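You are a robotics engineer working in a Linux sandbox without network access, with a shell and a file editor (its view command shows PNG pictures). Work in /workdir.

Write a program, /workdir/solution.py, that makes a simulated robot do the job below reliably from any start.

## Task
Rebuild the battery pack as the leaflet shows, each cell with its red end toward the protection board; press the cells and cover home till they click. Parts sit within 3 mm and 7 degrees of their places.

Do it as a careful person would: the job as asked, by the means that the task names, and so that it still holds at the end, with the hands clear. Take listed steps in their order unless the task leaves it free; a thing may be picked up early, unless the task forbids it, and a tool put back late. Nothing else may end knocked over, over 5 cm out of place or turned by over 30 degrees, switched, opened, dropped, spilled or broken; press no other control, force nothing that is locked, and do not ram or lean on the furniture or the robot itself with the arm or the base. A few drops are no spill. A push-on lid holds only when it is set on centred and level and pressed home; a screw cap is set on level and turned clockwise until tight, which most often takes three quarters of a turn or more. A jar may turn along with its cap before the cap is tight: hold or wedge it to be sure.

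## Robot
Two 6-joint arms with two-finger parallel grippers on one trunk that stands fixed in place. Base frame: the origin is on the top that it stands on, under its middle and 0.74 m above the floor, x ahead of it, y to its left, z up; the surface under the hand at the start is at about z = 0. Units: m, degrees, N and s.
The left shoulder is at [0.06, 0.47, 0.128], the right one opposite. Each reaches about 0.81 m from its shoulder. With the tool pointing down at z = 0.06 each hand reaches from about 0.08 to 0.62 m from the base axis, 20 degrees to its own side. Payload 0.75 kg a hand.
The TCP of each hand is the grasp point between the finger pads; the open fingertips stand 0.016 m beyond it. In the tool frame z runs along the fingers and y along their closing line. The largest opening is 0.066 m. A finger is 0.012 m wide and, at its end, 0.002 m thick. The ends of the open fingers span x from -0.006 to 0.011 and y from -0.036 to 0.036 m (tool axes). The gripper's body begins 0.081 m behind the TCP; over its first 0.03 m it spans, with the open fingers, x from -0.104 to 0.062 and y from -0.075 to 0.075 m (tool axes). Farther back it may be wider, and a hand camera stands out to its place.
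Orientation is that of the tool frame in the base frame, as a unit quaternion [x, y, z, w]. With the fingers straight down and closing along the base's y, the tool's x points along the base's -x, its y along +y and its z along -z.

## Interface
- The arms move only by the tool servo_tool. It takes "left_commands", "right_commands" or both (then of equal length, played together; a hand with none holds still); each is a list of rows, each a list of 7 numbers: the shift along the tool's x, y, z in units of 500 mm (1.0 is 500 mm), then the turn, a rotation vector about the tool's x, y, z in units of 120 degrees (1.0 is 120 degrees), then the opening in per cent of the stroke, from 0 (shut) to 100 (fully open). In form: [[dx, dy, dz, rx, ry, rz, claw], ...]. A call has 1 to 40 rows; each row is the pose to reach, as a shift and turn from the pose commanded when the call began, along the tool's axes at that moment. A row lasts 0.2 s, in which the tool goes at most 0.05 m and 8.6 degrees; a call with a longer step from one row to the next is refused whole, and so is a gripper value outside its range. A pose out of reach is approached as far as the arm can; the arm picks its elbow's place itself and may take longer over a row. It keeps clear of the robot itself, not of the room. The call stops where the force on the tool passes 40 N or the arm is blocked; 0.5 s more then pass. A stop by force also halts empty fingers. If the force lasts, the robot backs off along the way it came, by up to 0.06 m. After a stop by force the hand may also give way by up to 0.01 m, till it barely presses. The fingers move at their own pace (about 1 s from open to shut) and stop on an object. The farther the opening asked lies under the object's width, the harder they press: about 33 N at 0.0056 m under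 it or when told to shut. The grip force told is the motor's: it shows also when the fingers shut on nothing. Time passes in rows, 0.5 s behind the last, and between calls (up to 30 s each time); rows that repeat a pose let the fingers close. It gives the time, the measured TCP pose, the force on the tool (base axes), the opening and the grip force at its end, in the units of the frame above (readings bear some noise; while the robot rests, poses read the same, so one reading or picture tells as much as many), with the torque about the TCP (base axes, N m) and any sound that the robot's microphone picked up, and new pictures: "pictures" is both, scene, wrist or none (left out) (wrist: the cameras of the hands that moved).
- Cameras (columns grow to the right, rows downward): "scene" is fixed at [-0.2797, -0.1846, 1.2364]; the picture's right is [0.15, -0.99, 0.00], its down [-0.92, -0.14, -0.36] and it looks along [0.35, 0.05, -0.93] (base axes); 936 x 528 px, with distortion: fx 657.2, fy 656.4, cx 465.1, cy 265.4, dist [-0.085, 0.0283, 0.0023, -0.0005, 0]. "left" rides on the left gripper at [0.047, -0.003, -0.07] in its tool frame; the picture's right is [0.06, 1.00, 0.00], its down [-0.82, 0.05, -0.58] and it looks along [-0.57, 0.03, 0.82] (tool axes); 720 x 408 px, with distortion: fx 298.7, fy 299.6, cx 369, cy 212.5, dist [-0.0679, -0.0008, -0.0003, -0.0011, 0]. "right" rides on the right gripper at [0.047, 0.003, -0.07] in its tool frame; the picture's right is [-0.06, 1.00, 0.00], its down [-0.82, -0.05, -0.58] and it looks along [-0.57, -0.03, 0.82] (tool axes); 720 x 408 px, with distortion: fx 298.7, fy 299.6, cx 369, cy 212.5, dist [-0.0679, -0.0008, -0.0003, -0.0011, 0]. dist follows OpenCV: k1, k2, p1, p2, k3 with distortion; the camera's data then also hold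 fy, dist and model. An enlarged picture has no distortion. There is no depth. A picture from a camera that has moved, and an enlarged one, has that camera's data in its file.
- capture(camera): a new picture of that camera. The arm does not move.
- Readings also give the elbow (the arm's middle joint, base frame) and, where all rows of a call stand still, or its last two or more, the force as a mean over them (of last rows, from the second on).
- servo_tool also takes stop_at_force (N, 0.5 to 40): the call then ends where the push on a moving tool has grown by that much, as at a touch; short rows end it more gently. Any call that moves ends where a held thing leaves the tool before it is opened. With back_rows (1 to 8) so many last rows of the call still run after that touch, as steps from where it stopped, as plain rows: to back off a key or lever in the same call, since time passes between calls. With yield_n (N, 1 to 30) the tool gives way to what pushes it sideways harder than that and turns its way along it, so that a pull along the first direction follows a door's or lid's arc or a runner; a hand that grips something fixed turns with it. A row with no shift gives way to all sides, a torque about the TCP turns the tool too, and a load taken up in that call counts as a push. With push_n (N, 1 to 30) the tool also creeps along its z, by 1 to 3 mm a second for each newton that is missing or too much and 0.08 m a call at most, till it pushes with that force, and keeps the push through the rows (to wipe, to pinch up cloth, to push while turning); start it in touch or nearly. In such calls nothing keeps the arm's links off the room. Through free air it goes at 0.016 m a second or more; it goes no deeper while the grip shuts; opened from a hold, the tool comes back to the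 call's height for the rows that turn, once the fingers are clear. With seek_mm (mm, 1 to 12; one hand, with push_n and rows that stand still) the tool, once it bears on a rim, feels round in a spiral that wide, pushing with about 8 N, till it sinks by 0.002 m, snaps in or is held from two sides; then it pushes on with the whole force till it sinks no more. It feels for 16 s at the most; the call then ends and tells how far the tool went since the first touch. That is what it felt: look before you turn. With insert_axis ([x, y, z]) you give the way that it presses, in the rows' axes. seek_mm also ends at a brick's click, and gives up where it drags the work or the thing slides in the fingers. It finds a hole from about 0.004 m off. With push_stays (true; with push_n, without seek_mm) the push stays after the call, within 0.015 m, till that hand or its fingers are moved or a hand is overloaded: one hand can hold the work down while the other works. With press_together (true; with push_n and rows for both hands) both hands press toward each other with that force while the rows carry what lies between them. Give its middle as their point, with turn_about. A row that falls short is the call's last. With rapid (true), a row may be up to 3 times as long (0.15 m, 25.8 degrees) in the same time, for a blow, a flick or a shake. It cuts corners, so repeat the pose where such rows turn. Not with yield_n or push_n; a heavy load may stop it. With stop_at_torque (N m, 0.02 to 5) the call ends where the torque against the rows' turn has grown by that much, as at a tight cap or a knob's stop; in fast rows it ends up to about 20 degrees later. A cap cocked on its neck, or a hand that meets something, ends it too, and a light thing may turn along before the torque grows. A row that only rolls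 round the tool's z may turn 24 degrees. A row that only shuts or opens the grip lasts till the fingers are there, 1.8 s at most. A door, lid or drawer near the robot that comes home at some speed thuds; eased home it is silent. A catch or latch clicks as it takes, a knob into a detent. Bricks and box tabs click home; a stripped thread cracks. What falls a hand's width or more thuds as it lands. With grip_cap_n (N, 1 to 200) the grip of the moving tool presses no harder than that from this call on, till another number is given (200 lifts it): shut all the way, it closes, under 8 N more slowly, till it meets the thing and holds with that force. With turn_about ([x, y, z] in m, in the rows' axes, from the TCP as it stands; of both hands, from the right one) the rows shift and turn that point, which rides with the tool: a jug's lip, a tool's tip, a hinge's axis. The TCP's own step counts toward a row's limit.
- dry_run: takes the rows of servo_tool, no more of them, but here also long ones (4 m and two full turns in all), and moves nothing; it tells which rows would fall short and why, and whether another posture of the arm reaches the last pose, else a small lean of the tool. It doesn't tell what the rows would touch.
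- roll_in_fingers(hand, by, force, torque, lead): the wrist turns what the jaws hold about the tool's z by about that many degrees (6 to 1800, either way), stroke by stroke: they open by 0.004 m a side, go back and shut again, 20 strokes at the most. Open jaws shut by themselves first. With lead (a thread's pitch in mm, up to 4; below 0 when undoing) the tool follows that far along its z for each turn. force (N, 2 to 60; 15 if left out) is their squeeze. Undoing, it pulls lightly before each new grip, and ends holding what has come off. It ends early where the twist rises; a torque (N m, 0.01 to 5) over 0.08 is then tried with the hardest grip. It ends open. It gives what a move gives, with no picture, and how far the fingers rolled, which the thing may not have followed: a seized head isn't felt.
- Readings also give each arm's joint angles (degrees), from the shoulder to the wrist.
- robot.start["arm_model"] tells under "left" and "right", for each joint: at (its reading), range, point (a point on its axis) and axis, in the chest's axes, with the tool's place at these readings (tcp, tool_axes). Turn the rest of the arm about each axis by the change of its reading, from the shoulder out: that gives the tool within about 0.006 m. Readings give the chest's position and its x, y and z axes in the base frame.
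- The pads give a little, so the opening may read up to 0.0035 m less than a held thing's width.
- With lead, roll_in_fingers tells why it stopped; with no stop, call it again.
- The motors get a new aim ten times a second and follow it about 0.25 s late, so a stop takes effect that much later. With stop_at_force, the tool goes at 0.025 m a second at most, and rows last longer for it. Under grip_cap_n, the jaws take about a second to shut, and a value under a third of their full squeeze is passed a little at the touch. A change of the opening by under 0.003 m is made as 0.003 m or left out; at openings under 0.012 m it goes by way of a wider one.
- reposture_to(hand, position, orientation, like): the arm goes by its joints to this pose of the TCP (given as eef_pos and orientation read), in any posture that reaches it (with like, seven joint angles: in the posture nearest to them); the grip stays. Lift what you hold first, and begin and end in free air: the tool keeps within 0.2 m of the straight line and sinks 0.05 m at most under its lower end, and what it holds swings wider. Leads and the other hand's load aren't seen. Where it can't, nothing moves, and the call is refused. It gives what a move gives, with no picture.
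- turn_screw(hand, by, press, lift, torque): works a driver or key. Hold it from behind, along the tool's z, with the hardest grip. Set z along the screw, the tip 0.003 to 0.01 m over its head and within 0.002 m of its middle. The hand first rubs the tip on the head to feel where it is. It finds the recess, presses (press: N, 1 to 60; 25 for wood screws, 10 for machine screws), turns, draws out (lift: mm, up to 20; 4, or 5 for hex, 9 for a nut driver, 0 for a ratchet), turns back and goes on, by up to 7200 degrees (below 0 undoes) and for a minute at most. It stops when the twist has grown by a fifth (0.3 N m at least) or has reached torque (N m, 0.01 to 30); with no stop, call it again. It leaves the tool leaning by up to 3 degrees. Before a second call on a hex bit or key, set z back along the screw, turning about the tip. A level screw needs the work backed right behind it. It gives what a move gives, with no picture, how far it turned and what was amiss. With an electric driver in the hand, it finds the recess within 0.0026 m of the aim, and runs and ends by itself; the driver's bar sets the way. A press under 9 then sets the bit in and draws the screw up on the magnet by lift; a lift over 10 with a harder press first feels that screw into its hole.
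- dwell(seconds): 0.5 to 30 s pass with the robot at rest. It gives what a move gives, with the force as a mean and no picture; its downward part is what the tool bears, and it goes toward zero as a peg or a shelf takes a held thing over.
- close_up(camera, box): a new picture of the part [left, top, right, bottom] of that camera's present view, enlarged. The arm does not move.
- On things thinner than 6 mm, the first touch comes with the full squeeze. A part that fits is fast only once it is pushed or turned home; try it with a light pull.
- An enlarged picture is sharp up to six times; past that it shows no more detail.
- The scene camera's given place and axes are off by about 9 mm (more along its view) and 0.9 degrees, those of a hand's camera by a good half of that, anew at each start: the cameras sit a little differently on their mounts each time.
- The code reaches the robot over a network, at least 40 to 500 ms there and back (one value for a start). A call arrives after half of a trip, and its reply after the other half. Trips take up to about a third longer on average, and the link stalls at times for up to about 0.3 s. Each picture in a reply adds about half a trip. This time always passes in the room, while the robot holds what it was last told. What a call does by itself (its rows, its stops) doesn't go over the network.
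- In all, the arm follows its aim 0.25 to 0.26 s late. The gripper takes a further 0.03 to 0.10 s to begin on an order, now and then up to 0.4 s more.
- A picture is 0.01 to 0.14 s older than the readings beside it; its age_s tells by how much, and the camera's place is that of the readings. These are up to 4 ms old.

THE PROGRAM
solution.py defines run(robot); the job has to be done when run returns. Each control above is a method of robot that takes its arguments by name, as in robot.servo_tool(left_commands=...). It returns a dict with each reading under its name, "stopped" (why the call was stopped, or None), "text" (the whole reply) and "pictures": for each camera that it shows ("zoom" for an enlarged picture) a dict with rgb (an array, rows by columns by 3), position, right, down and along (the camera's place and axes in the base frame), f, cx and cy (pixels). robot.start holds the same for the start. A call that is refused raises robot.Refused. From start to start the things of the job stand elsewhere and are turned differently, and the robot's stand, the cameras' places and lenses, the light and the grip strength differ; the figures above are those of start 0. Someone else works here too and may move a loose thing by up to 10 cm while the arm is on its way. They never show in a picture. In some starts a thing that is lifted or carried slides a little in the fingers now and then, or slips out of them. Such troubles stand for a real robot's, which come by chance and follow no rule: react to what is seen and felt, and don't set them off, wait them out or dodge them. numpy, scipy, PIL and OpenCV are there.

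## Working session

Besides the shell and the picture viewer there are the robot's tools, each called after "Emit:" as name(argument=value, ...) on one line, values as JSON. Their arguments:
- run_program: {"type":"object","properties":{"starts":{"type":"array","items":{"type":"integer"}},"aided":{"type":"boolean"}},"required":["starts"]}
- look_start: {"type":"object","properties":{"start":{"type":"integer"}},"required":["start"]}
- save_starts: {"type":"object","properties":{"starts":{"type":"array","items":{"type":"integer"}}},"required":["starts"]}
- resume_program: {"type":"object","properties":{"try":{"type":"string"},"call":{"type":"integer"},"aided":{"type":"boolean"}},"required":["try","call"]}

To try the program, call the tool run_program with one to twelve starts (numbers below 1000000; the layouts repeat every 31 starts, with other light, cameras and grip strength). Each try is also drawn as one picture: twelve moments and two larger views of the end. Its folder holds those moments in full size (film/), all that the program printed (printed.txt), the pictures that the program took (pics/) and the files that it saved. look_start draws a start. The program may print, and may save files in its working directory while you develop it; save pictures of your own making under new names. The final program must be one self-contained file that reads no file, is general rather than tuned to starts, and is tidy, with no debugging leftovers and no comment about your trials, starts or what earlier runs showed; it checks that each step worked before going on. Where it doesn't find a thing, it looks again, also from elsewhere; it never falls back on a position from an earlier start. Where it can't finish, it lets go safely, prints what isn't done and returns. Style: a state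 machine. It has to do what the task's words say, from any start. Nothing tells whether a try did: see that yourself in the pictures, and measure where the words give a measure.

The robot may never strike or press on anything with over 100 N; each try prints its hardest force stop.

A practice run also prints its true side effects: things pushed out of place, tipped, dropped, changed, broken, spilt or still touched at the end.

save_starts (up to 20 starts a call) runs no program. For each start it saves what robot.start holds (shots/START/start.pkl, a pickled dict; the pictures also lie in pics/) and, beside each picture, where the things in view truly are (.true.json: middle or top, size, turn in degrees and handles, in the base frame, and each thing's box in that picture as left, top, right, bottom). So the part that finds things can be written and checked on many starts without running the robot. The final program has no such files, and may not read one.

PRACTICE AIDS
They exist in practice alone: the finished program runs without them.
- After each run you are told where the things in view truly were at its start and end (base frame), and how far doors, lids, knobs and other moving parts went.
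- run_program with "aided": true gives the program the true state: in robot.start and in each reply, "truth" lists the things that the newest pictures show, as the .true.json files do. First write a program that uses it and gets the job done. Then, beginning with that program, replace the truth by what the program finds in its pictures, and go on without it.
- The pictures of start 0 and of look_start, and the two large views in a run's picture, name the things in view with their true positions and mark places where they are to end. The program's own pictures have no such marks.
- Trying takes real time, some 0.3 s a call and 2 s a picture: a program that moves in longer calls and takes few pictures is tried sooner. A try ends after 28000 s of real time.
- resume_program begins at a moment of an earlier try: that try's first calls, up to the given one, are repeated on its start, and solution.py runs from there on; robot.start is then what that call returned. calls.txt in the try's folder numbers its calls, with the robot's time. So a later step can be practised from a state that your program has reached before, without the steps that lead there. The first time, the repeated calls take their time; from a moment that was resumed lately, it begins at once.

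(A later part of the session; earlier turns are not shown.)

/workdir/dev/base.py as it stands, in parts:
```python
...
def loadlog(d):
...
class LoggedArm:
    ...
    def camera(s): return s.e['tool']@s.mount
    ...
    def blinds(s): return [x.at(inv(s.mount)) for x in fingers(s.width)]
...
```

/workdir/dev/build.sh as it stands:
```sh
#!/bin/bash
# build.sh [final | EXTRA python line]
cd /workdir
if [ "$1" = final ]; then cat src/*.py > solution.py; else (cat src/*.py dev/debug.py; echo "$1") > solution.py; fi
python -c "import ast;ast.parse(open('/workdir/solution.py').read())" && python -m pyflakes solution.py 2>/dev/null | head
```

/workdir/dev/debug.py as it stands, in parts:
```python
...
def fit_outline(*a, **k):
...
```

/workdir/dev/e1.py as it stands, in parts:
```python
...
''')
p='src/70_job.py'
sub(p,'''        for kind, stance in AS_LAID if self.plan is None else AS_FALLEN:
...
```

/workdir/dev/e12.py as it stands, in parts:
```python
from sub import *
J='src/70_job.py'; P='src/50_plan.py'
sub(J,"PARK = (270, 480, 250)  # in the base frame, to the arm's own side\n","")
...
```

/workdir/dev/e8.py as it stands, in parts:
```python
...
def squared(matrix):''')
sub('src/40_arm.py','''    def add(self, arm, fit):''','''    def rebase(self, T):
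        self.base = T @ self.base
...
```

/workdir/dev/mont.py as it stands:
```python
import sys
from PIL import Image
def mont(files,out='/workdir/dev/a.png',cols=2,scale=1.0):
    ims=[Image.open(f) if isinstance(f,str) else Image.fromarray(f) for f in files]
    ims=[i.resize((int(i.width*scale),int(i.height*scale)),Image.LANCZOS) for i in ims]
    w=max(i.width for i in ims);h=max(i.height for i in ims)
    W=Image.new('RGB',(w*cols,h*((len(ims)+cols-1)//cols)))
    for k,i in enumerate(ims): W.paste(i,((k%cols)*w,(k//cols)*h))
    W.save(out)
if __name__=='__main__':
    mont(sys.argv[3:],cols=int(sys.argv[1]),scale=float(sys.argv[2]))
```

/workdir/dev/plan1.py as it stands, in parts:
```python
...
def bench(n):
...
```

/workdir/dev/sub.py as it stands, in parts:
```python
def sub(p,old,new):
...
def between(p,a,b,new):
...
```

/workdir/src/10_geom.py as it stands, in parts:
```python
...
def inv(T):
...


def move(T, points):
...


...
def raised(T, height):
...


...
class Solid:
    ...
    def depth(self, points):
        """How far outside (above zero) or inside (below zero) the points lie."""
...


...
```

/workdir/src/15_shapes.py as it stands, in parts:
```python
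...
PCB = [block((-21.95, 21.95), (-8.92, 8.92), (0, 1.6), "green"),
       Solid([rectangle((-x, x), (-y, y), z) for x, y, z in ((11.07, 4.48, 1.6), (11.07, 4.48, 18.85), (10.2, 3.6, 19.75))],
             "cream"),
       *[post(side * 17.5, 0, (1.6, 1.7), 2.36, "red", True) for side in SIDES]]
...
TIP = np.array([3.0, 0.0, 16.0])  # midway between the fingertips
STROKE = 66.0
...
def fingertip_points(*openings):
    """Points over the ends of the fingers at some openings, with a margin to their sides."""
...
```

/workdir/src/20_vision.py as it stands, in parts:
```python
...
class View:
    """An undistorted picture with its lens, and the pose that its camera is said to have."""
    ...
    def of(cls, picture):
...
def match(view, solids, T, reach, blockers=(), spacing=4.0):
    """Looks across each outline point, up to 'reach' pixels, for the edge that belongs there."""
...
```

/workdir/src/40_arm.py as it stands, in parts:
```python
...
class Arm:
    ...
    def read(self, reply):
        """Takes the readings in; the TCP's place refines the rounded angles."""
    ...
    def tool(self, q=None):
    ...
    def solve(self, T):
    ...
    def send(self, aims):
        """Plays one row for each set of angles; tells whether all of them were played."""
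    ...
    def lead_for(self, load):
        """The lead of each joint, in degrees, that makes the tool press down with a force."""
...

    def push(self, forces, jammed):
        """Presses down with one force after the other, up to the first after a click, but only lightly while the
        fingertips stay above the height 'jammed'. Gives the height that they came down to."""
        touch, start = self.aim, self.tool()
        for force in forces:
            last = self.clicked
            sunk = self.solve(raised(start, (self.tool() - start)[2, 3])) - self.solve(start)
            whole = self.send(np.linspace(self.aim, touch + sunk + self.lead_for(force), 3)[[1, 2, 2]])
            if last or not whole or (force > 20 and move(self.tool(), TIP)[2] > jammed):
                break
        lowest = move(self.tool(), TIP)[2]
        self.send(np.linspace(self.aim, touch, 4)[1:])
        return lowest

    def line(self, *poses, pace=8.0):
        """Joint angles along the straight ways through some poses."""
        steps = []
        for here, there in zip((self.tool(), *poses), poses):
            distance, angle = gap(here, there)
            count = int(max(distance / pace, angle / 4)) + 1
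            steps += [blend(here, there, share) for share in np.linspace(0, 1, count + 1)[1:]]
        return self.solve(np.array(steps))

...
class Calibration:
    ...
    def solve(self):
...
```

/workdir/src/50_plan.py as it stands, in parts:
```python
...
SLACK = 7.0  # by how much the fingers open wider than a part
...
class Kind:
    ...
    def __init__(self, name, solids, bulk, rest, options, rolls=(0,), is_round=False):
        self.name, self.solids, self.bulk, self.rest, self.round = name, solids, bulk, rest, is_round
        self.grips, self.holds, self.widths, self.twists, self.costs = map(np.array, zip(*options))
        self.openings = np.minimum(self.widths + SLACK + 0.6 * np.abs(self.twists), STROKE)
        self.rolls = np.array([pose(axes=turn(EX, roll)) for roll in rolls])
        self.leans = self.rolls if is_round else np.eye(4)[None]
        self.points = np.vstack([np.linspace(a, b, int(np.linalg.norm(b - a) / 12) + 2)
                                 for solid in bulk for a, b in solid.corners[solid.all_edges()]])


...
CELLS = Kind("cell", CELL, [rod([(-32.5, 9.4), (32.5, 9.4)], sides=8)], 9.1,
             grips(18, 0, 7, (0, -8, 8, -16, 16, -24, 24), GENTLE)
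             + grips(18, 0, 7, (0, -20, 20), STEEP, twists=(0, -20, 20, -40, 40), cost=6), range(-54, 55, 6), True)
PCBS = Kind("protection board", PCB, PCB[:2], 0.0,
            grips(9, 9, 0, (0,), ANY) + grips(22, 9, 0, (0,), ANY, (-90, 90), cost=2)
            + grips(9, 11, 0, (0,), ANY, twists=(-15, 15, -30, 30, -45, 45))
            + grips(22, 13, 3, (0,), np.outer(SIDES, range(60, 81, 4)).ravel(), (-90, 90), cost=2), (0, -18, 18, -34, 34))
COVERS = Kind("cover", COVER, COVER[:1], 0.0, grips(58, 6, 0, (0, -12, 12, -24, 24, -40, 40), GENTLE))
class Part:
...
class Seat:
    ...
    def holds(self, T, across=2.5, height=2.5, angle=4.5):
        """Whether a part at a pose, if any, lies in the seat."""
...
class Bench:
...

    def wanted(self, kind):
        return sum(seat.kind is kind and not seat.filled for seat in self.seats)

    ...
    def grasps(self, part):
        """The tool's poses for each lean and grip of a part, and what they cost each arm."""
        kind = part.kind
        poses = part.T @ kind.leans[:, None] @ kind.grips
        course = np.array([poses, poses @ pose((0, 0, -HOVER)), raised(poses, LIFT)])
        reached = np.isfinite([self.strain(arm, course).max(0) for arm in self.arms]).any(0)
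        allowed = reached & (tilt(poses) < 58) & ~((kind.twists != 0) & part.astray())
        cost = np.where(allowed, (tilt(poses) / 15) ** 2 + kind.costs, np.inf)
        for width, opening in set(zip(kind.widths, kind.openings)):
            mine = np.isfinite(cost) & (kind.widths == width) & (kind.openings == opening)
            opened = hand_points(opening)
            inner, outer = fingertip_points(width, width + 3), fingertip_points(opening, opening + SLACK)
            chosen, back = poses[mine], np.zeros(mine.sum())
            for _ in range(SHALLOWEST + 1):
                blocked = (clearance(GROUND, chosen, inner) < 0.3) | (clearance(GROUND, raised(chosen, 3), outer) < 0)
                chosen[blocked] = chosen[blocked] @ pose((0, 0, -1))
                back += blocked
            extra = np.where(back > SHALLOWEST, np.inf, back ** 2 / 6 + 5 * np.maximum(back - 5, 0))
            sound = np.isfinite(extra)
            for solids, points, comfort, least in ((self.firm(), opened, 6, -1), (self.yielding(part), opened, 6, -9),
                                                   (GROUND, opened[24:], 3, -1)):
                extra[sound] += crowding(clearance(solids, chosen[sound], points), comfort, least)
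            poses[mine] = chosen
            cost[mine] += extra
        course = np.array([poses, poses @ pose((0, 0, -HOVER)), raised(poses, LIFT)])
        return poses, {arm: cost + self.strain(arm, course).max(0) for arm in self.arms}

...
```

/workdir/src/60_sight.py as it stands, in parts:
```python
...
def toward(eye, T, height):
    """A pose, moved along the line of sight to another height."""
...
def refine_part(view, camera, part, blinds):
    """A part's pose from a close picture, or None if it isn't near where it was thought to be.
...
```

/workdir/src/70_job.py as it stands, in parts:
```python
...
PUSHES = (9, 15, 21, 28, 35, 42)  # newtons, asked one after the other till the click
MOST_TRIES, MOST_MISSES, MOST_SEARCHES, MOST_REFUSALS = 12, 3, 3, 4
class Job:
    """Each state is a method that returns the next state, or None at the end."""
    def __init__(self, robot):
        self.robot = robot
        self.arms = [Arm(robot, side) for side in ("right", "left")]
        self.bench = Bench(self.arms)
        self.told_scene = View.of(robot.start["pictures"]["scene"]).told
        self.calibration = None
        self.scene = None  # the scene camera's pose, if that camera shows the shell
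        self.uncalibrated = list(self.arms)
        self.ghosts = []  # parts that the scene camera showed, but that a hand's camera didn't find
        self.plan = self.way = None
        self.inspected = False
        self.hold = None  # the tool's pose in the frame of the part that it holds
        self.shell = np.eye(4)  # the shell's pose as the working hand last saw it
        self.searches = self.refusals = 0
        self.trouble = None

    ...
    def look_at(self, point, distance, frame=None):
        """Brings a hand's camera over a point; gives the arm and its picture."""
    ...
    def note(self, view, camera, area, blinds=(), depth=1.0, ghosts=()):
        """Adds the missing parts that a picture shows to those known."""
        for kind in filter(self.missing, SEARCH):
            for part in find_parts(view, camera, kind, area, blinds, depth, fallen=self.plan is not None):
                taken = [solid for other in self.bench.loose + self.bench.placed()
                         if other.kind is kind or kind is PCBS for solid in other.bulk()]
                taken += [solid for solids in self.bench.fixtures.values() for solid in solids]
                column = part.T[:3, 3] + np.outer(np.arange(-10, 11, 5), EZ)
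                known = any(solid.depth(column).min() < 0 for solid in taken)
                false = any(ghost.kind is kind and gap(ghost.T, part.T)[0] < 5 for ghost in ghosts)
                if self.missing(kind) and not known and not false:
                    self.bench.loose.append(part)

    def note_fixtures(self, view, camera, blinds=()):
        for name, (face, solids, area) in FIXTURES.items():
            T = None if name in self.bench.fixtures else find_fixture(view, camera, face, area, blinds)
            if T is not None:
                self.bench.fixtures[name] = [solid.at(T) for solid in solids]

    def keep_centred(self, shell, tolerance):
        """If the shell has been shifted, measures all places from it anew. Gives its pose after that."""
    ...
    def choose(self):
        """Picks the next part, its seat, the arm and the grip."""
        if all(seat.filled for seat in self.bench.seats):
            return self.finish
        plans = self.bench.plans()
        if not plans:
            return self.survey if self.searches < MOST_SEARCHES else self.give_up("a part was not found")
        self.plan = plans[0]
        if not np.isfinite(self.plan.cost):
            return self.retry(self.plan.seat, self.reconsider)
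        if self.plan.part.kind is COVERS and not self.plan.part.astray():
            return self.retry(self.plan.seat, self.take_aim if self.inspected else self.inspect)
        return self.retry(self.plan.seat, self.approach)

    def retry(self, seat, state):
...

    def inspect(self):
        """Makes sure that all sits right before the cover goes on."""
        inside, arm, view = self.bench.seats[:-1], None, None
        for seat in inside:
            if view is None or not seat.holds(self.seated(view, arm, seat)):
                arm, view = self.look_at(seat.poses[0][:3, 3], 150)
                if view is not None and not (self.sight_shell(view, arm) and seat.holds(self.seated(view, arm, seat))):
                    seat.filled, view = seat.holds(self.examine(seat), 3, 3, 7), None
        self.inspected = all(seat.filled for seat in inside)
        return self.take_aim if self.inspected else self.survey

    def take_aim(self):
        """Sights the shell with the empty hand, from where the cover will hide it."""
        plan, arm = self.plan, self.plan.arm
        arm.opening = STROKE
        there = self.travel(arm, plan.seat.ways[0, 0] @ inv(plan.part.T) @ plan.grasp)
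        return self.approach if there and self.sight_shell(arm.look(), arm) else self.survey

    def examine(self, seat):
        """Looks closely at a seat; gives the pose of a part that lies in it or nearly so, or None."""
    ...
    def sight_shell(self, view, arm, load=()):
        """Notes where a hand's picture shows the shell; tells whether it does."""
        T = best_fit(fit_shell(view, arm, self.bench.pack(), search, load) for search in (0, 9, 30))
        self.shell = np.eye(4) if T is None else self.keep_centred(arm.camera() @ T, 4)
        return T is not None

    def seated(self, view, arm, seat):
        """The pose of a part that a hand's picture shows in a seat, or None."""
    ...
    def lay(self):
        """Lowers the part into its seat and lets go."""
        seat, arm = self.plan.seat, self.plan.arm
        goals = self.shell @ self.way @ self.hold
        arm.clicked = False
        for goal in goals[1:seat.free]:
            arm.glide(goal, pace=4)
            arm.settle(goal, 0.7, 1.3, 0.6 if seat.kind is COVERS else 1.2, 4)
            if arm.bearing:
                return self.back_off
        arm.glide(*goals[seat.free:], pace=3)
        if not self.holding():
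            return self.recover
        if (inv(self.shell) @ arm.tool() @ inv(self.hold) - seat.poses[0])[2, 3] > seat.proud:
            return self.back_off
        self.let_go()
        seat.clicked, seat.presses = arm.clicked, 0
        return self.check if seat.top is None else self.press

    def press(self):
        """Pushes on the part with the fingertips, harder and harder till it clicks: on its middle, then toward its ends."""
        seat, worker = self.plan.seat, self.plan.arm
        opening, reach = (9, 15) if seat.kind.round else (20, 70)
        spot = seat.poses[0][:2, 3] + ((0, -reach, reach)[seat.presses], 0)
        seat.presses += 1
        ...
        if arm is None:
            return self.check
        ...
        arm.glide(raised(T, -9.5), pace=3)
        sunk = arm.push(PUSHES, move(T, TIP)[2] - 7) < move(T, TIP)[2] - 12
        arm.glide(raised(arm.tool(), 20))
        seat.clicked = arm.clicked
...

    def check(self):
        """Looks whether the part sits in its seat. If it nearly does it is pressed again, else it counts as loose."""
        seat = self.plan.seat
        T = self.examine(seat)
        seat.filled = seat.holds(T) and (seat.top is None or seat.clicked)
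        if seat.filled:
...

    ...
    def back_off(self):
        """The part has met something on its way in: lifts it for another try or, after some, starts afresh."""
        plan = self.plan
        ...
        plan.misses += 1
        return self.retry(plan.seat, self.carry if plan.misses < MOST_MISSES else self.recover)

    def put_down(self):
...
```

View /workdir/dev/a.png

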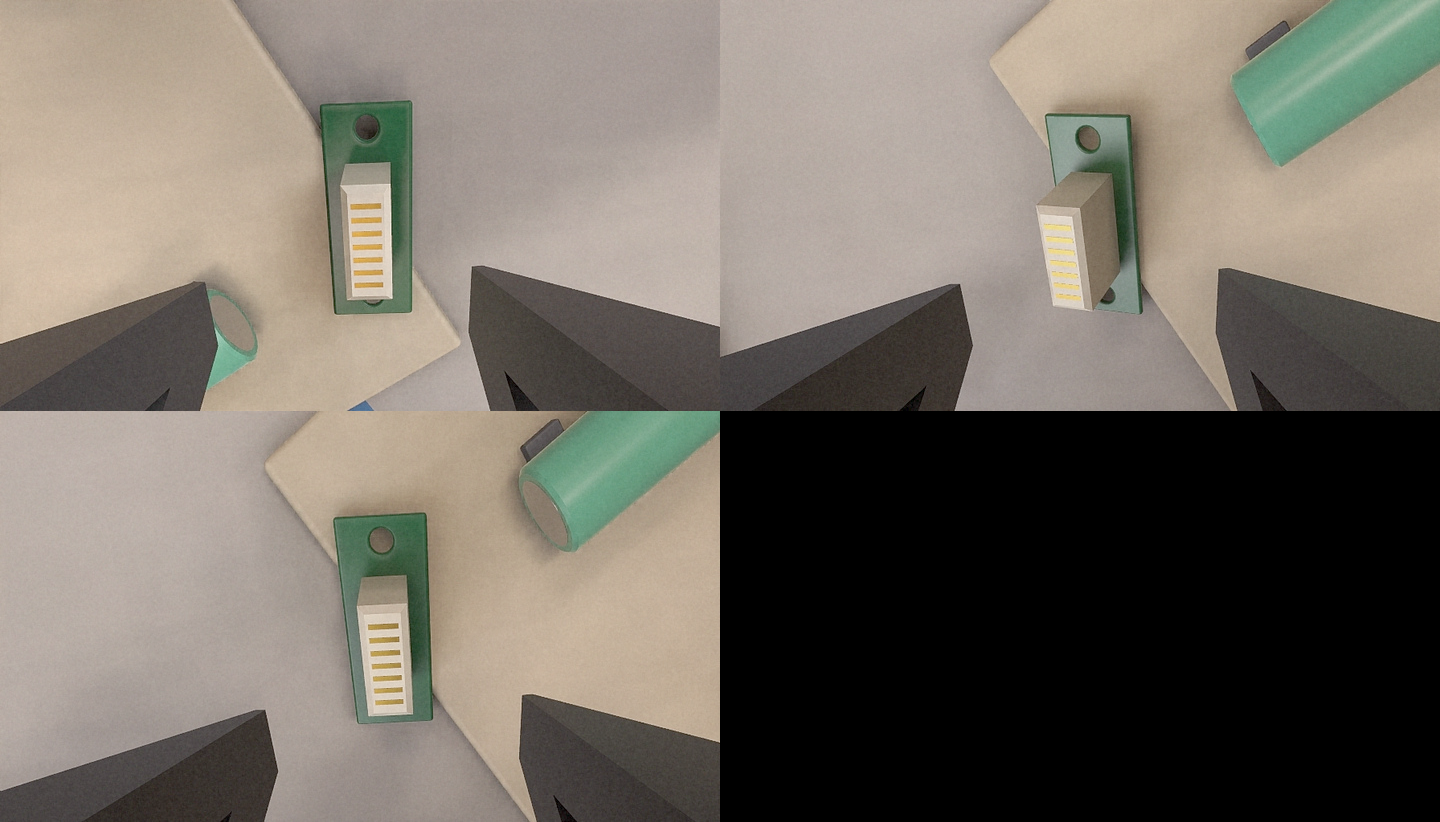

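```bash
cd /workdir/dev; cat > t54.py <<'E'
from base import *
out=[]
for d in sorted(glob.glob('/workdir/runs/02[0-9]_*/log.pkl')):
    r,s=d.split('/')[-2].split('_start')
    try: L=loadlog(f'{int(r)}:{s}')
    except Exception as x: continue
    for i,e in enumerate(L):
        if e['name']=='approach' and e.get('part') and e['part'][0]=='protection board':
            out.append((r,s,i,e))
pickle.dump(out,open('t54.pkl','wb'))
for r,s,i,e in out:
    v=View.of(e['pic']); a=LoggedArm(e); T=refine_part(v,a.camera(),Part(PCBS,e['part'][1]),a.blinds())
    if T is None: print(r,s,i,None); continue
    f=fit_outline(v,PCB,inv(a.camera())@T,[1]*6,[0.7],a.blinds(),spacing=3)
    print(r,s,i,T[:3,3].round(1),'p%.1f r%.1f'%(np.degrees(np.arcsin(T[2,0])),np.degrees(np.arcsin(T[2,1]))),'%.2f %.2f'%(f.support,f.found[f.ends].mean()),['%.2f'%f.found[f.owner==k].mean() for k in (0,1)])
E
python t54.py 2>&1 | cut -c1-120
```

```text
024 1005 23 [227.4 -84.1   4.2] p-7.2 r-5.4 0.99 1.00 ['1.00', '1.00']
024 50026 23 [237.9 -47.3   0. ] p0.2 r-0.5 0.91 0.93 ['0.99', '0.81']
024 70 14 [228.5 -20.4   3.5] p7.5 r-4.9 1.00 1.00 ['1.00', '1.00']
024 700045 20 [ 233.4 -133.5    0. ] p-0.9 r0.9 1.00 0.99 ['0.99', '1.00']
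024 71 13 [ 196.5 -148.6   -0. ] p-1.2 r0.3 0.96 0.95 ['0.99', '0.98']
024 91 13 [ 181.1 -133.     2.2] p8.5 r-1.1 0.91 0.74 ['0.95', '0.82']
024 91 15 [167.8  42.1   5. ] p-0.1 r-0.3 0.95 0.85 ['0.92', '0.99']
025 310000 13 [269.5  19.4   0. ] p-0.2 r-0.0 1.00 1.00 ['1.00', '1.00']
025 310002 13 [235.3  12.7   0. ] p-0.5 r-0.1 0.94 0.94 ['1.00', '0.85']
025 310005 13 [252.7   2.3   0. ] p-0.6 r0.8 1.00 1.00 ['1.00', '1.00']
025 310024 14 [213.8  13.7   5. ] p-0.5 r0.2 1.00 0.99 ['0.99', '1.00']
025 310026 24 [239.3 -81.4   0.4] p-0.7 r-0.1 0.99 0.98 ['1.00', '1.00']
025 310028 13 None
025 310028 15 [289.4  98.9   0.6] p-0.5 r0.2 0.99 0.97 ['1.00', '1.00']
025 700045 20 [ 238.4 -133.2    0. ] p-0.6 r0.6 1.00 1.00 ['1.00', '1.00']
026 310008 13 [228.6 -20.5   3.7] p7.3 r-4.6 1.00 1.00 ['1.00', '1.00']
026 310012 13 [250.9  -2.    0.2] p-0.2 r0.1 0.91 0.87 ['0.99', '0.81']
027 310009 13 [ 196.1 -149.     0. ] p-1.5 r-0.1 0.89 0.86 ['1.00', '0.80']
027 310009 21 [135.6 -69.4   6.5] p0.3 r11.0 1.00 0.99 ['1.00', '1.00']
027 310009 24 [121.6 -41.7  13.9] p19.1 r9.4 0.81 0.78 ['0.79', '0.78']
027 310009 34 [104.4  -0.7  18.6] p-0.2 r-7.7 0.92 0.78 ['0.97', '0.84']
027 310011 13 [246.7 -21.9   0. ] p-0.3 r0.2 1.00 1.00 ['1.00', '1.00']
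027 310011 16 None
027 310011 19 [253.9 -96.1   0. ] p-0.1 r0.2 0.99 0.98 ['1.00', '1.00']
027 310014 13 [200.  -22.1   5.1] p-0.4 r-0.1 0.99 0.96 ['1.00', '1.00']
027 310014 16 [175.2 -25.4   5. ] p-0.3 r-0.1 0.99 0.96 ['1.00', '1.00']
027 310014 19 [170.5 -23.6   5. ] p-0.4 r-0.1 0.99 0.97 ['1.00', '1.00']
027 310014 22 [167.9 -22.9   5. ] p-0.3 r-0.1 0.99 0.97 ['1.00', '1.00']
027 310015 13 [236.5 -79.6   0. ] p-0.2 r-0.2 0.99 0.97 ['1.00', '1.00']
028 310008 13 [228.4 -20.9   4.6] p7.7 r-5.0 0.91 0.78 ['0.90', '0.93']
028 310008 16 [121.3  -1.2  19.9] p-0.2 r8.3 0.88 0.71 ['0.93', '0.84']
028 310008 19 [146.7  -0.9  14.9] p-0.5 r-72.2 0.83 0.89 ['0.99', '0.78']
028 310008 22 [147.5 -22.6  14.4] p-0.5 r-76.8 0.78 0.86 ['0.82', '0.89']
028 310009 13 [ 195.9 -148.9    0.1] p-1.5 r-0.1 0.88 0.86 ['1.00', '0.78']
028 310009 16 [ 210.  -154.6    0. ] p0.0 r0.3 0.99 0.99 ['0.99', '1.00']
028 310009 24 [134.5 -75.7   6.5] p0.1 r13.2 0.98 0.98 ['0.99', '0.99']
028 310009 28 [123.4 -56.3  12.3] p7.5 r-1.0 0.88 0.73 ['1.00', '0.66']
028 310011 13 [246.8 -22.2   0. ] p-0.3 r0.1 0.99 0.99 ['1.00', '1.00']
028 310011 16 [208.8 -10.3   5. ] p-0.4 r-0.2 0.97 0.93 ['0.99', '0.96']
028 310011 19 [213.   -7.4   5.4] p-0.4 r-0.2 0.99 0.99 ['0.99', '0.99']
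028 310011 42 [156.5  -7.   13.9] p-0.3 r-85.6 0.98 0.99 ['0.98', '0.98']
028 310012 13 [251.3  -2.3   0.1] p-0.4 r-0.0 0.99 0.97 ['1.00', '1.00']
028 310012 22 [148.2   2.9  14.6] p0.0 r-74.6 0.72 0.92 ['0.93', '0.57']
028 310012 25 [161.9 -50.7  10.2] p-0.2 r-89.0 0.67 0.56 ['0.63', '0.87']
028 310012 28 None
028 310012 33 [158.  -66.4  13.7] p0.4 r-77.3 0.77 0.97 ['0.65', '0.96']
028 310012 35 [169.2 -47.2   5. ] p-0.6 r0.1 1.00 0.99 ['1.00', '1.00']
028 310014 13 [200.3 -21.8   5. ] p-0.4 r-0.2 0.98 0.96 ['1.00', '1.00']
028 310014 16 [125.6  -2.7  20.4] p-0.1 r-0.4 0.98 0.97 ['1.00', '1.00']
028 310014 19 [125.4  -2.7  20.6] p-0.0 r-0.3 0.98 0.96 ['1.00', '1.00']
028 310014 22 [124.8  -3.   20.4] p-0.6 r-2.0 0.99 0.97 ['1.00', '1.00']
028 310015 13 [235.8 -80.6   0. ] p-0.4 r-0.2 0.99 0.96 ['1.00', '1.00']
028 310015 18 [188.6 -64.6  12.2] p-7.9 r4.8 0.65 0.63 ['0.58', '0.82']
029 420000 13 [251.5  -1.8   0.1] p-0.4 r0.0 1.00 1.00 ['1.00', '1.00']
029 420001 13 [228.  -82.9   3.8] p-7.1 r-5.6 1.00 1.00 ['1.00', '1.00']
029 420002 13 [200.2 -20.6   5.1] p-0.2 r-0.1 1.00 1.00 ['1.00', '1.00']
029 420003 13 [236.1 -80.2   0. ] p-0.1 r-0.4 0.95 0.85 ['0.99', '0.91']
029 420004 13 [240.7 -55.    0.3] p-0.4 r0.5 1.00 1.00 ['1.00', '1.00']
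029 420005 14 [184.7  10.4  10. ] p0.1 r-0.6 0.96 0.97 ['0.99', '0.91']
029 420006 13 [221.  -97.6   3.6] p2.8 r17.1 0.86 0.86 ['0.97', '0.76']
029 420007 13 [ 234.1 -119.8    3. ] p8.0 r0.2 0.99 0.97 ['1.00', '1.00']
029 420008 13 [246.   19.4   0.6] p-0.7 r-0.2 0.94 0.91 ['0.98', '0.87']
029 420009 13 [249.4 -79.    0.3] p-0.3 r0.6 0.99 1.00 ['0.98', '1.00']
029 420010 13 [219.2 -81.5   6.3] p0.5 r7.4 0.87 0.70 ['0.93', '0.84']
029 420010 14 [220.3 -80.5   4.3] p7.2 r-13.3 0.87 0.79 ['0.99', '0.86']
029 420010 15 [219.6 -81.1   5.7] p8.2 r-13.2 1.00 1.00 ['0.99', '1.00']
029 420011 21 [238.3 -46.5   0. ] p-0.3 r0.0 1.00 1.00 ['1.00', '1.00']
```

```bash
cd /workdir/dev; cat laystat.py | head -40; python - <<'E'
import glob,re
from collections import Counter
C=Counter()
for f in sorted(glob.glob('/workdir/runs/02[4-9]_*/log.txt')):
    if '420005' in f: t=open(f).read().split('> inspect')[0]
    else: t=open(f).read()
    kind=None; lines=t.split('\n')
    for i,l in enumerate(lines):
        m=re.match(r'   plan (protection|cell|cover)',l)
        if m: kind=m.group(1)
        if l.startswith('> '):
            st=l.split()[1]
            nxt=next((x.split()[1] for x in lines[i+1:] if x.startswith('> ')),None)
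            if st in('lay','grasp','press','carry','check','approach'): C[(kind,st,nxt)]+=1
for k in sorted(C,key=str): print(k,C[k])
E
```

```text
import glob,re,sys
for f in sorted(glob.glob('/workdir/runs/%03d_start*/log.txt'%int(sys.argv[1]))):
    S=re.split(r'\n> ',open(f).read()); seat=None
    for k,s in enumerate(S):
        if s.startswith('choose'):
            m=re.search(r'plan (.*?) (left|right)',s); seat=m and (m.group(1).replace(' of the ','').replace(' row',''),m.group(2)[0])
        if s.startswith('lay') and sys.argv[2] in seat[0]:
            g=re.findall(r'glide \w+ (\(.*?\)) (\[.*?\]) (\[.*?\])',s); st=re.findall(r'settle \w+ (\[.*?\])',s); gr=re.findall(r'grip.*(\(.*\))',s)
            nx=S[k+1]; b=re.findall(r'bear.*?\] (\d+) \(\S+ \S+ (\S+)\|',nx)
            if len(g)>2: print(f.split('start')[1][:2].strip('/').rjust(2),seat[0][-10:].ljust(10),seat[1],'at',g[-3][0].ljust(22),st[-1].ljust(17),'end',g[-2][0].ljust(22),g[-2][1].ljust(17),g[-2][2].ljust(20),(gr or [''])[0].ljust(22),' '.join(x[1] for x in b),'SNAP0' if 'snap' in s else '','' if 'snap' in nx or 'board' in seat[0] else 'NOSNAP',S[k+2][:2])
('cell', 'approach', 'choose') 10
('cell', 'approach', 'grasp') 237
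('cell', 'approach', 'look_around') 3
('cell', 'carry', 'lay') 202
('cell', 'carry', 'recover') 14
('cell', 'check', 'choose') 4
('cell', 'grasp', 'carry') 216
('cell', 'grasp', 'choose') 21
('cell', 'lay', 'press') 202
('cell', 'press', 'check') 4
('cell', 'press', 'choose') 198
('cover', 'approach', 'grasp') 43
('cover', 'approach', 'look_around') 8
('cover', 'carry', 'lay') 32
('cover', 'carry', 'recover') 14
('cover', 'grasp', 'carry') 43
('cover', 'lay', 'back_off') 3
('cover', 'lay', 'press') 29
('cover', 'press', 'choose') 29
('protection', 'approach', 'grasp') 63
('protection', 'approach', 'look_around') 3
('protection', 'carry', 'lay') 41
('protection', 'carry', 'recover') 28
('protection', 'check', 'choose') 34
('protection', 'grasp', 'carry') 62
('protection', 'grasp', 'choose') 1
('protection', 'lay', 'back_off') 7
('protection', 'lay', 'check') 34
```

```bash
cd /workdir/dev; cat > trans.py <<'E'
import glob,re,sys
USUAL={('approach','grasp'),('grasp','carry'),('carry','lay'),('lay','press'),('lay','check'),('press','choose'),('check','choose')}
for f in sorted(glob.glob('/workdir/runs/%s_*/log.txt'%sys.argv[1])):
    kind=None; lines=open(f).read().split('\n'); out=[]
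    for i,l in enumerate(lines):
        m=re.match(r'   plan (protection|cell|cover)',l)
        if m: kind=m.group(1)[:3]
        if l.startswith('> '):
            st=l.split()[1]
            nxt=next((x.split()[1] for x in lines[i+1:] if x.startswith('> ')),None)
            if st in('lay','grasp','press','carry','check','approach') and (st,nxt) not in USUAL: out.append(f'{kind}:{st[:5]}>{nxt[:5]}@{l.split()[3]}')
    F=[max(abs(float(x)) for x in re.findall(r'-?\d+\.\d*',l[l.rfind('['):])) for l in lines if l.startswith('   ! call') and l.rstrip().endswith(']')]
    print(f.split('/')[-2],'F%.0f'%max(F,default=0),*out)
E
python trans.py '02[4-9]' | cut -c1-330
```

```text
024_start1005 F26 cov:lay>back_@346
024_start50026 F28
024_start70 F23 cel:carry>recov@112 cov:lay>back_@308
024_start700045 F21 cel:grasp>choos@101 cel:grasp>choos@115 cel:press>check@141 cel:grasp>choos@157 cel:grasp>choos@166 cel:grasp>choos@218 cel:grasp>choos@225 cel:grasp>choos@235 cel:grasp>choos@244 cel:grasp>choos@255 cel:press>check@292 cel:grasp>choos@310 cel:grasp>choos@323 cel:appro>choos@327 cel:appro>choos@339 cel:appro>
024_start71 F16
024_start91 F15 pro:carry>recov@54 cel:carry>recov@239 cel:appro>look_@275
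025_start310000 F26 cel:carry>recov@253
025_start310002 F23
025_start310005 F23 pro:lay>back_@53 cel:carry>recov@266
025_start310024 F24 cov:lay>back_@331
025_start310026 F27
025_start310028 F25 pro:appro>look_@41
025_start700045 F22
026_start310008 F22 pro:lay>back_@59 pro:lay>back_@66
026_start310012 F26 cel:press>check@89 cel:grasp>choos@105 cel:grasp>choos@123 cel:grasp>choos@140 cel:appro>choos@148 cel:grasp>choos@157 cel:grasp>choos@170 cel:grasp>choos@246
027_start310009 F17 pro:carry>recov@55 pro:carry>recov@92 pro:carry>recov@109 cel:carry>recov@184 cel:grasp>choos@197 cel:carry>recov@293 cov:carry>recov@472 cov:appro>look_@484 cov:appro>look_@497 cov:appro>look_@510 cov:appro>look_@526 cov:appro>look_@539
027_start310011 F0 pro:carry>recov@52 pro:appro>look_@61 pro:carry>recov@77
027_start310014 F26 pro:carry>recov@48 pro:carry>recov@65 pro:carry>recov@87 cel:carry>recov@133 cel:carry>recov@276 cov:carry>recov@371 cov:appro>look_@383 cov:carry>recov@399
027_start310015 F0 pro:carry>recov@51
028_start310008 F24 pro:carry>recov@59 pro:carry>recov@78 pro:carry>recov@96 cel:carry>recov@137 cel:carry>recov@327 cov:carry>recov@404 cov:carry>recov@425
028_start310009 F15 pro:carry>recov@55 pro:carry>recov@72 pro:carry>recov@108 pro:lay>back_@130 cov:carry>recov@403 cov:carry>recov@426
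028_start310011 F36 pro:carry>recov@51 pro:carry>recov@69 pro:carry>recov@85 pro:lay>back_@195 cel:press>check@279 cel:grasp>choos@300 cov:carry>recov@512 cov:carry>recov@538 cov:appro>look_@550
028_start310012 F27 pro:carry>recov@53 pro:carry>recov@93 pro:carry>recov@112 pro:appro>look_@122 pro:carry>recov@151 cov:carry>recov@434 cov:carry>recov@487
028_start310014 F24 pro:carry>recov@48 pro:carry>recov@63 pro:carry>recov@77 cov:carry>recov@353 cov:carry>recov@376
028_start310015 F0 pro:carry>recov@55 pro:carry>recov@85
029_start420000 F26
029_start420001 F26
029_start420002 F24
029_start420003 F25 cel:grasp>choos@239 cel:appro>look_@243
029_start420004 F24
029_start420005 F25 pro:lay>back_@58 cel:appro>look_@259 cel:appro>look_@320 cel:lay>back_@339 cel:lay>back_@347 cel:lay>back_@357 cel:lay>back_@387 cel:lay>back_@398 cel:lay>back_@408 cel:lay>back_@443 cel:lay>back_@451
029_start420006 F26 pro:lay>back_@57 cel:carry>recov@232
029_start420007 F16
029_start420008 F24 cov:appro>look_@281
029_start420009 F28 cel:carry>recov@107 cov:carry>recov@301
029_start420010 F30 pro:grasp>choos@47
029_start420011 F14 cel:carry>recov@203 cel:carry>recov@315
```

```bash
cd /workdir/dev; sed -n '/> choose call 23[0-9]/,/> carry/p' ../runs/029_start420003/log.txt | cut -c1-220; echo; sed -n '/> lay call 2[56][0-9]/,/> carry/p' ../runs/028_start310011/log.txt | cut -c1-220;  grep -B12 "> back_off" ../runs/029_start420006/log.txt | cut -c1-200
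```

```text
> choose call 233
   plan cell 2 of the near row left 7.51 (-89.7 -134.4 9.1|y-3.8 p-0.0 r-0.0) (-89.8 -136.4 5.6|t30) try 1 twist 0
> approach call 233
   pic 26 left f452
   refine_part (-88.8 -134.1 9.3|y-3.3 p0.5 r-0.0) 0.97/242(e0.96/76)
   plan left 7.23 (-88.9 -136.0 5.8|t30)
> grasp call 239
      glide True (-88.1 -126.6 23.6|t30) [ 0.4 -0.6  0.4] [ 0.5 -1.4  2.6]
      settle True [ 0.4 -0.6  0.4] 0.30
      glide True (-88.5 -131.2 11.7|t30) [0.3 4.9 5.9] [ 7.7  2.7 18. ]
      grip True 31.30 30.80 (-88.7 -134.1 13.9|t30)
      glide True (-88.4 -135.9 35.2|t30) [ 0.3 -1.8 -8.7] [ 0.3 -1.  -4.3]
   width 31.60 held None
> choose call 243
   plan cell 2 of the near row left 7.62 (-88.8 -134.1 9.3|y-3.3 p0.5 r-0.0) (-88.9 -136.0 5.8|t30) try 2 twist 0
> approach call 243
   pic 27 left f444
   refine_part None 0.05/217(e0.00/69) 0.05/217(e0.01/74) 0.00/214(e0.00/62) 0.05/222(e0.00/67) 0.05/208(e0.01/76)
   plan left 7.62 (-88.9 -136.0 5.8|t30)
> look_around call 247
      glide True (-89.0 -115.6 81.2|t30) [-1.  -0.3 -1. ] [-0.9  0.  -4.2]
   pic 28 left f228
   loose co(20.2 89.1 4.8|y0.1 p0.0 r0.0) ce(-134.6 -168.8 10.6|y-4.6 p-1.5 r-0.0)
> choose call 249
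   plan cell 2 of the near row left 8.09 (-134.6 -168.8 10.6|y-4.6 p-1.5 r-0.0) (-134.3 -171.1 7.4|t36) try 3 twist 0
> approach call 249
   pic 29 left f470
   refine_part (-133.9 -169.1 9.3|y-3.6 p0.2 r0.0) 0.90/240(e0.73/78)
   plan left 11.05 (-133.7 -170.3 7.7|t37)
> grasp call 252
      glide True (-136.6 -156.8 23.6|t37) [-0.8  1.7 -0.1] [ 1.3 -1.4  2.3]
      settle True [-0.6 -0.5 -0.9] 0.49
      glide True (-133.9 -169.3 9.0|t37) [-0.2  1.   1.3] [3.6 0.9 8. ]
      settle False [-0.2  1.1  1.1] 0.28
      glide True (-134.1 -169.5 9.1|t36) [-0.3 -0.3 -0.8] [ 2.9 -2.8 -0.5]
      grip True 0 16.80 (-135.6 -172.2 9.4|t37)
      glide True (-135.9 -173.3 51.0|t37) [-0.2 -1.2 -3.4] [ 1.2  1.1 -4.6]
   width 16.80 held (1.2 0.0 14.4|y180.0 p7.5 r-0.0)
> carry call 260

> lay call 269
      glide True (-81.6 16.1 42.1|t2) [3.2 1.3 2.8] [ 0.9 -0.5  1.3]
      settle False [-0.2 -1.  -0.8] 0.23
      glide True (-83.5 15.3 33.2|t2) [1.3 0.5 3.4] [-0.4 -0.3  1.8]
      settle True [-0.4 -0.4 -0.3] 0.30
      glide True (-79.8 14.8 25.5|t8) [0.3 0.1 6. ] [ 0.3 -2.3  5.2]
      grip True 25.00 25.00 (-79.3 14.8 25.7|t8)
      glide True (-82.6 14.2 47.4|t7) [-3.3 -0.7 -8.3] [ 1.1 -0.4 -3.5]
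> press call 279
      settle True [ 0.4  0.8 -0.6] 0.32
      glide True (-79.5 14.9 41.2|t0) [3.1 0.3 4.2] [-1.4  1.   5.1]
      lead_for [-0.   0.7  0.4 -0.1 -0.1 -0. ] 9 (-79.5 14.9 41.2|t0) [-1.4  1.   5.1]
      lead_for [-0.   1.2  0.7 -0.2 -0.1 -0. ] 15 (-78.5 15.2 39.0|t1) [-2.   0.1 16. ]
      lead_for [-0.   1.6  1.  -0.3 -0.1 -0. ] 21 (-77.4 15.1 39.1|t1) [-0.9 -0.4 17.2]
      lead_for [-0.   2.2  1.3 -0.3 -0.1 -0. ] 28 (-77.3 15.1 39.1|t1) [-1.4 -0.7 18.9]
   ! call 287 left None [] [ 1.2 -4.5 25.6]
      lead_for [-0.   2.7  1.6 -0.4 -0.2 -0. ] 35 (-77.4 15.1 39.1|t1) [ 1.2 -4.5 25.6]
   ! call 288 left None [] [-0.2 -1.2 29.9]
      lead_for [-0.   3.3  2.  -0.5 -0.2 -0. ] 42 (-77.4 15.1 39.0|t1) [-0.2 -1.2 29.9]
   ! call 289 left None [] [ 0.7 -5.1 35.9]
   ! call 290 left stopped in row 3 (left hand): the held thing left the tool; the commanded pose is now the measured one ['stopped in row 3 (left hand): the held thing left the tool; the commanded pose is now the measur
      glide True (-79.5 14.4 57.0|t1) [-2.2 -0.7 -3.8] [ 0.8 -0.2 -3.7]
> check call 291
   pic 50 left f627
   fit_shell [-0.6  0.2 -0.8 -0.3  0.1  0.2] 0.89/738(e0.76/292)
   find_seated False cell 3 of the far row (-81.9 15.1 33.1|y-0.6 p-8.7 r0.4) 0.98/460(e0.95/140)
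   refine_part (-82.1 15.1 33.2|y-0.4 p-11.5 r-0.0) 0.96/307(e0.88/95)
> choose call 294
   plan cell 1 of the far row right 0.50 (-82.1 15.1 33.2|y-0.4 p-11.5 r-0.0) (-82.5 15.1 26.2|t4) try 1 twist 0
> approach call 294
   pic 51 right f496
   refine_part (-82.1 15.5 32.8|y-0.4 p-12.6 r0.0) 0.90/218(e0.74/76)
   plan right 0.63 (-82.7 15.5 25.8|t5)
> grasp call 300
      glide True (-81.6 16.4 45.6|t4) [-0.5  0.9 -0.2] [1.5 6.2 0.5]
      settle False [ 1.1 -0.4  0.4] 0.39
      glide True (-84.7 18.6 37.1|t6) [-2.   3.  11.2] [1.2 0.8 2.3]
      grip True 32.00 31.90 (-84.5 18.3 36.3|t5)
      glide True (-81.9 16.7 56.3|t5) [  2.6  -1.6 -10.1] [ 0.4 -0.3 -3.7]
   width 31.90 held None
> choose call 310
   plan cell 1 of the far row right 0.54 (-82.1 15.5 32.8|y-0.4 p-12.6 r-0.0) (-82.7 15.5 25.8|t5) try 2 twist 0
> approach call 310
   pic 52 right f495
   refine_part (-82.8 15.4 33.0|y-0.4 p-12.0 r-0.0) 0.91/221(e0.71/66)
   plan right 0.58 (-83.3 15.4 26.0|t4)
> grasp call 314
      glide True (-82.7 17.8 49.6|t5) [-0.8  2.4  3.6] [-0.1  0.2  1.7]
      settle True [-0.1 -0.4 -0.7] 0.40
      glide True (-82.9 14.1 28.4|t4) [ 0.3 -1.2  2.4] [-0.1  0.7  2.1]
      settle True [ 0.4 -0.3 -0.5] 0.14
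      grip True 0 17.00 (-81.6 14.9 23.5|t4)
      glide True (-80.6 14.8 59.4|t3) [ 1.1 -0.1 -9. ] [ 0.5 -0.2 -4.3]
   width 17.00 held (1.3 0.0 6.6|y-0.2 p8.3 r0.0)
> carry call 321
> carry call 54
   pic 14 right f407
   refine_held (4.6 0.4 23.6|y1.2 p-3.1 r0.8) 0.87/148(e0.78/65)
   fit_shell [-0.2 -0.1 -0.3 -0.1  0.   0.1] 0.65/613(e0.82/280)
   fit_shell [-0.2 -0.2 -0.3 -0.1  0.   0.1] 0.66/489(e0.85/223)
   fit_shell [-0.2 -0.2 -0.3 -0.1  0.   0.1] 0.66/489(e0.85/223)
> lay call 57
      glide True (103.2 0.9 35.6|t3) [-0.5  2.2 -0.8] [ 4.   9.5 -1.1]
      settle True [-0.3 -0.3 -0.3] 0.10
      glide True (104.6 -1.6 33.1|t3) [ 0.9 -0.3 -0.2] [1.6 2.8 0.8]
      settle False [-1.2 -0.3 -0.6] 0.40
      glide True (101.8 -1.3 32.3|t3) [-1.9  0.1  9.9] [ 0.   1.5 15. ]
> back_off call 65
```

```bash
cd /workdir; rm -rf src_bak29; cp -r src src_bak29; cd dev; cat sub.py; cat mc1.py; cat > e13.py <<'E'
from sub import *
J='src/70_job.py'
sub(J,'''        self.plan = self.way = None
        self.inspected = False
''','''        self.plan = self.way = None
        self.seat = None  # the seat that is being pressed or checked
        self.doubtful = []  # seats that wait to be checked
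        self.inspected = False
''')
sub(J,'''        self.shell = np.eye(4)  # the shell's pose as the working hand last saw it
''','''        self.shell, self.witness = np.eye(4), None  # the shell's pose as it was last seen, and by which arm
''')
sub(J,'''                known = any(solid.depth(column).min() < 0 for solid in taken)
''','''                known = any(solid.depth(column).min() < 0 for solid in taken) or self.bench.in_place(kind, part.T, camera)
''')
sub(J,'''        if all(seat.filled for seat in self.bench.seats):
            return self.finish
''','''        if self.doubtful:
            self.seat = self.doubtful.pop(0)
            self.seat.presses = 0
            return self.check
        if all(seat.filled for seat in self.bench.seats):
            return self.finish
''')
sub(J,'''        if T is not None:
            part.T = Part(part.kind, T).T
        return T is not None
''','''        found = T is not None and not self.bench.in_place(part.kind, T, arm.camera())
        if found:
            part.T = Part(part.kind, T).T
        return found
''')
between(J,'    def inspect(self):','    def take_aim','''    def inspect(self):
        """Looks over all that the cover will hide; what doesn't clearly sit right is checked on its own."""
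        arm = view = None
        for seat in self.bench.seats[:-1]:
            if view is None or not seat.holds(self.seated(view, arm, seat)):
                arm, view = self.look_at(seat.poses[0][:3, 3], 150)
                if view is not None and not (self.sight_shell(view, arm) and seat.holds(self.seated(view, arm, seat))):
                    self.doubtful.append(seat)
        self.inspected = True
        return self.choose

''')
sub(J,'''        self.shell = np.eye(4) if T is None else self.keep_centred(arm.camera() @ T, 4)
''','''        self.shell, self.witness = np.eye(4) if T is None else self.keep_centred(arm.camera() @ T, 4), arm
''')
sub(J,'''        seat.clicked, seat.presses = arm.clicked, 0
''','''        self.seat, self.inspected = seat, seat.kind is COVERS
        seat.clicked, seat.presses = arm.clicked, 0
''')
sub(J,'''        seat, worker = self.plan.seat, self.plan.arm
''','''        seat, worker = self.seat, self.witness
''')
sub(J,'''        sunk = arm.push(PUSHES, move(T, TIP)[2] - 7) < move(T, TIP)[2] - 12
''','''        sunk = arm.push(PUSHES, move(T, TIP)[2] - 12)
''')
sub(J,'''        seat = self.plan.seat
        T = self.examine(seat)
''','''        seat = self.seat
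        T = self.examine(seat)
''')
sub(J,'''after some, starts afresh."""''','''after some, puts it down to see what."""''')
sub(J,'''        return self.retry(plan.seat, self.carry if plan.misses < MOST_MISSES else self.recover)
''','''        if plan.misses < MOST_MISSES:
            return self.retry(plan.seat, self.carry)
        self.doubtful.append(plan.seat)
        return self.recover
''')
A='src/40_arm.py'
between(A,'    def push(self','    def line(','''    def push(self, forces, home):
        """Presses down with one force after the other, up to the first after a click that takes the fingertips below
        the height 'home', but only lightly while they stay far above it. Tells whether they got there."""
        touch, start = self.aim, self.tool()
        for force in forces:
            clicked = self.clicked
            sunk = self.solve(raised(start, (self.tool() - start)[2, 3])) - self.solve(start)
            whole = self.send(np.linspace(self.aim, touch + sunk + self.lead_for(force), 3)[[1, 2, 2]])
            left = move(self.tool(), TIP)[2] - home
            if (clicked and left < 0) or not whole or (force > 20 and left > 5):
                break
        self.send(np.linspace(self.aim, touch, 4)[1:])
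        return left < 0

''')
P='src/50_plan.py'
sub(P,'''    def wanted(self, kind):''','''    def in_place(self, kind, T, camera):
        """Whether what a camera shows at a pose is a part that is in its seat already, seen at a wrong distance."""
        return any(seat.filled and seat.kind is kind and seat.holds(toward(camera[:3, 3], T, seat.poses[0][2, 3]), 5, 1, 12)
                   for seat in self.seats)

    def wanted(self, kind):''')
E
python e13.py; cat > /dev/null; git -C /workdir status 2>/dev/null | head -1
```

```text
def sub(p,old,new):
    p='/workdir/'+p; s=open(p).read(); assert s.count(old)==1,(p,old,s.count(old)); open(p,'w').write(s.replace(old,new))
def between(p,a,b,new):
    p='/workdir/'+p; s=open(p).read(); i=s.index(a); j=s.index(b,i) if b else len(s); open(p,'w').write(s[:i]+new+s[j:])
from plan1 import *
from multiprocessing import Pool
def case(seed):
    rs=np.random.RandomState(seed); n=seed%31; B=bench(n)
    for a in B.arms: a.offsets=np.r_[rs.normal(-0.6,1.0),rs.normal(0,[.8,.8,2,2,2])]
    kind=[PCBS,CELLS,PCBS,CELLS,CELLS,PCBS,COVERS][seed%7]
    part=rs.choice([p for p in B.loose if p.kind is kind]); T0=part.T
    for _ in range(200):
        a=rs.uniform(0,2*np.pi); d=rs.uniform(50,100); xy=T0[:2,3]+d*np.array([np.cos(a),np.sin(a)])
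        T=pose((*xy,kind.rest+floor(xy)),turn(EZ,heading(T0[:3,0])+rs.uniform(-90,90)*(kind is not COVERS)))
        if len({floor(c) for c in move(T,kind.bulk[0].corners)})>1 or floor(xy)>5: continue
        if clearance(GROUND,raised(T,2)[None],kind.points)[0]<1 or clearance(B.obstacles(part),T[None],kind.points)[0]<6: continue
        break
    else: return None
    part.T=T
    if kind is not PCBS: B.loose=[p for p in B.loose if p.kind is not PCBS]; B.seats[0].filled=True
    if kind is COVERS:
        B.loose=[part]
        for s in B.seats[:-1]: s.filled=True
    return B,part
def behind(B,part):
    q=move(inv(B.arms[0].base),part.T[:3,3]); W=np.radians(76.4)
    return q,min(-((q[0]-60)*np.sin(W)-(s*q[1]+470)*np.cos(W)) for s in (1,-1))
def one(seed):
    c=case(seed)
    if c is None: return None
    B,part=c; t=time.time(); poses,costs=B.grasps(part); best=min(c.min() for c in costs.values())
    T=poses.reshape(-1,4,4)[np.min([c.ravel() for c in costs.values()],0).argmin()]
    return seed,part.kind.name[:2],best,tilt(T),*behind(B,part),part.T,time.time()-t
if __name__=='__main__':
    with Pool(2) as P: R=[r for r in P.map(one,range(int(sys.argv[1]),int(sys.argv[2]))) if r]
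    for k in ('pr','ce','co'):
        M=[r for r in R if r[1]==k]; print(k,len(M),'inf',sum(not np.isfinite(r[2]) for r in M),'>30',sum(30<r[2]<np.inf for r in M),'time %.2f'%np.mean([r[-1] for r in M]))
        for r in sorted(M,key=lambda r:r[5]):
            if r[2]>float(sys.argv[3]): print('   %d L%d cost %.0f t%.0f base(%.0f,%.0f) behind %.0f work(%.0f,%.0f|%.0f)'%(r[0],r[0]%31,r[2],r[3],*r[4][:2],r[5],*r[6][:2,3],heading(r[6][:3,0])))
```

```bash
cd /workdir/dev; python mc1.py 0 420 30 > o0.txt; cat > e14.py <<'E'
from sub import *
P='src/50_plan.py'
sub(P,'np.minimum(self.widths + SLACK + 0.6 * np.abs(self.twists), STROKE)','np.clip(self.widths + SLACK + 0.6 * np.abs(self.twists), 22, STROKE)')
sub(P,'''            inner, outer = fingertip_points(width, width + 3), fingertip_points(opening, opening + SLACK)
''','''            inner = fingertip_points(width, width + 3)
            outer = np.vstack([fingertip_points(opening, opening + SLACK), opened[8:24] + (0, 0, 2)])
''')
E
python e14.py;  python mc1.py 0 420 30 > o1.txt; cat o0.txt; echo; cat o1.txt
```

```text
pr 180 inf 1 >30 1 time 0.09
   247 L30 cost 48 t28 base(60,-333) behind 32 work(283,-123|-171)
   184 L29 cost inf t56 base(-34,-106) behind 177 work(206,-217|-1)
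ce 163 inf 4 >30 1 time 1.40
   263 L15 cost 61 t47 base(-12,117) behind 153 work(-67,-195|42)
   192 L6 cost inf t63 base(-20,113) behind 162 work(-163,-203|38)
   25 L25 cost inf t63 base(-39,-102) behind 183 work(52,-272|-69)
   242 L25 cost inf t63 base(-52,-130) behind 189 work(80,-285|-65)
   277 L29 cost inf t63 base(-95,87) behind 241 work(13,-278|168)
co 60 inf 0 >30 0 time 0.05

pr 180 inf 1 >30 1 time 0.10
   247 L30 cost 48 t28 base(60,-333) behind 32 work(283,-123|-171)
   184 L29 cost inf t56 base(-34,-106) behind 177 work(206,-217|-1)
ce 163 inf 4 >30 1 time 1.91
   263 L15 cost 61 t47 base(-12,117) behind 153 work(-67,-195|42)
   192 L6 cost inf t63 base(-20,113) behind 162 work(-163,-203|38)
   25 L25 cost inf t63 base(-39,-102) behind 183 work(52,-272|-69)
   242 L25 cost inf t63 base(-52,-130) behind 189 work(80,-285|-65)
   277 L29 cost inf t63 base(-95,87) behind 241 work(13,-278|168)
co 60 inf 0 >30 0 time 0.06
```

```bash
cd /workdir/dev; cat > doubt.py <<'E'
_sd = Job.seated
def _sd2(s, view, arm, seat):
    T = _sd(s, view, arm, seat)
    return raised(T, 3.5) if T is not None and seat.kind is CELLS else T
Job.seated = _sd2
_ex = Job.examine
def _ex2(s, seat):
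    T = _ex(s, seat)
    return raised(T, 3.5) if T is not None and seat.kind is CELLS else T
Job.examine = _ex2
E
./build.sh "$(cat doubt.py)"
```

```text
(no output)
```

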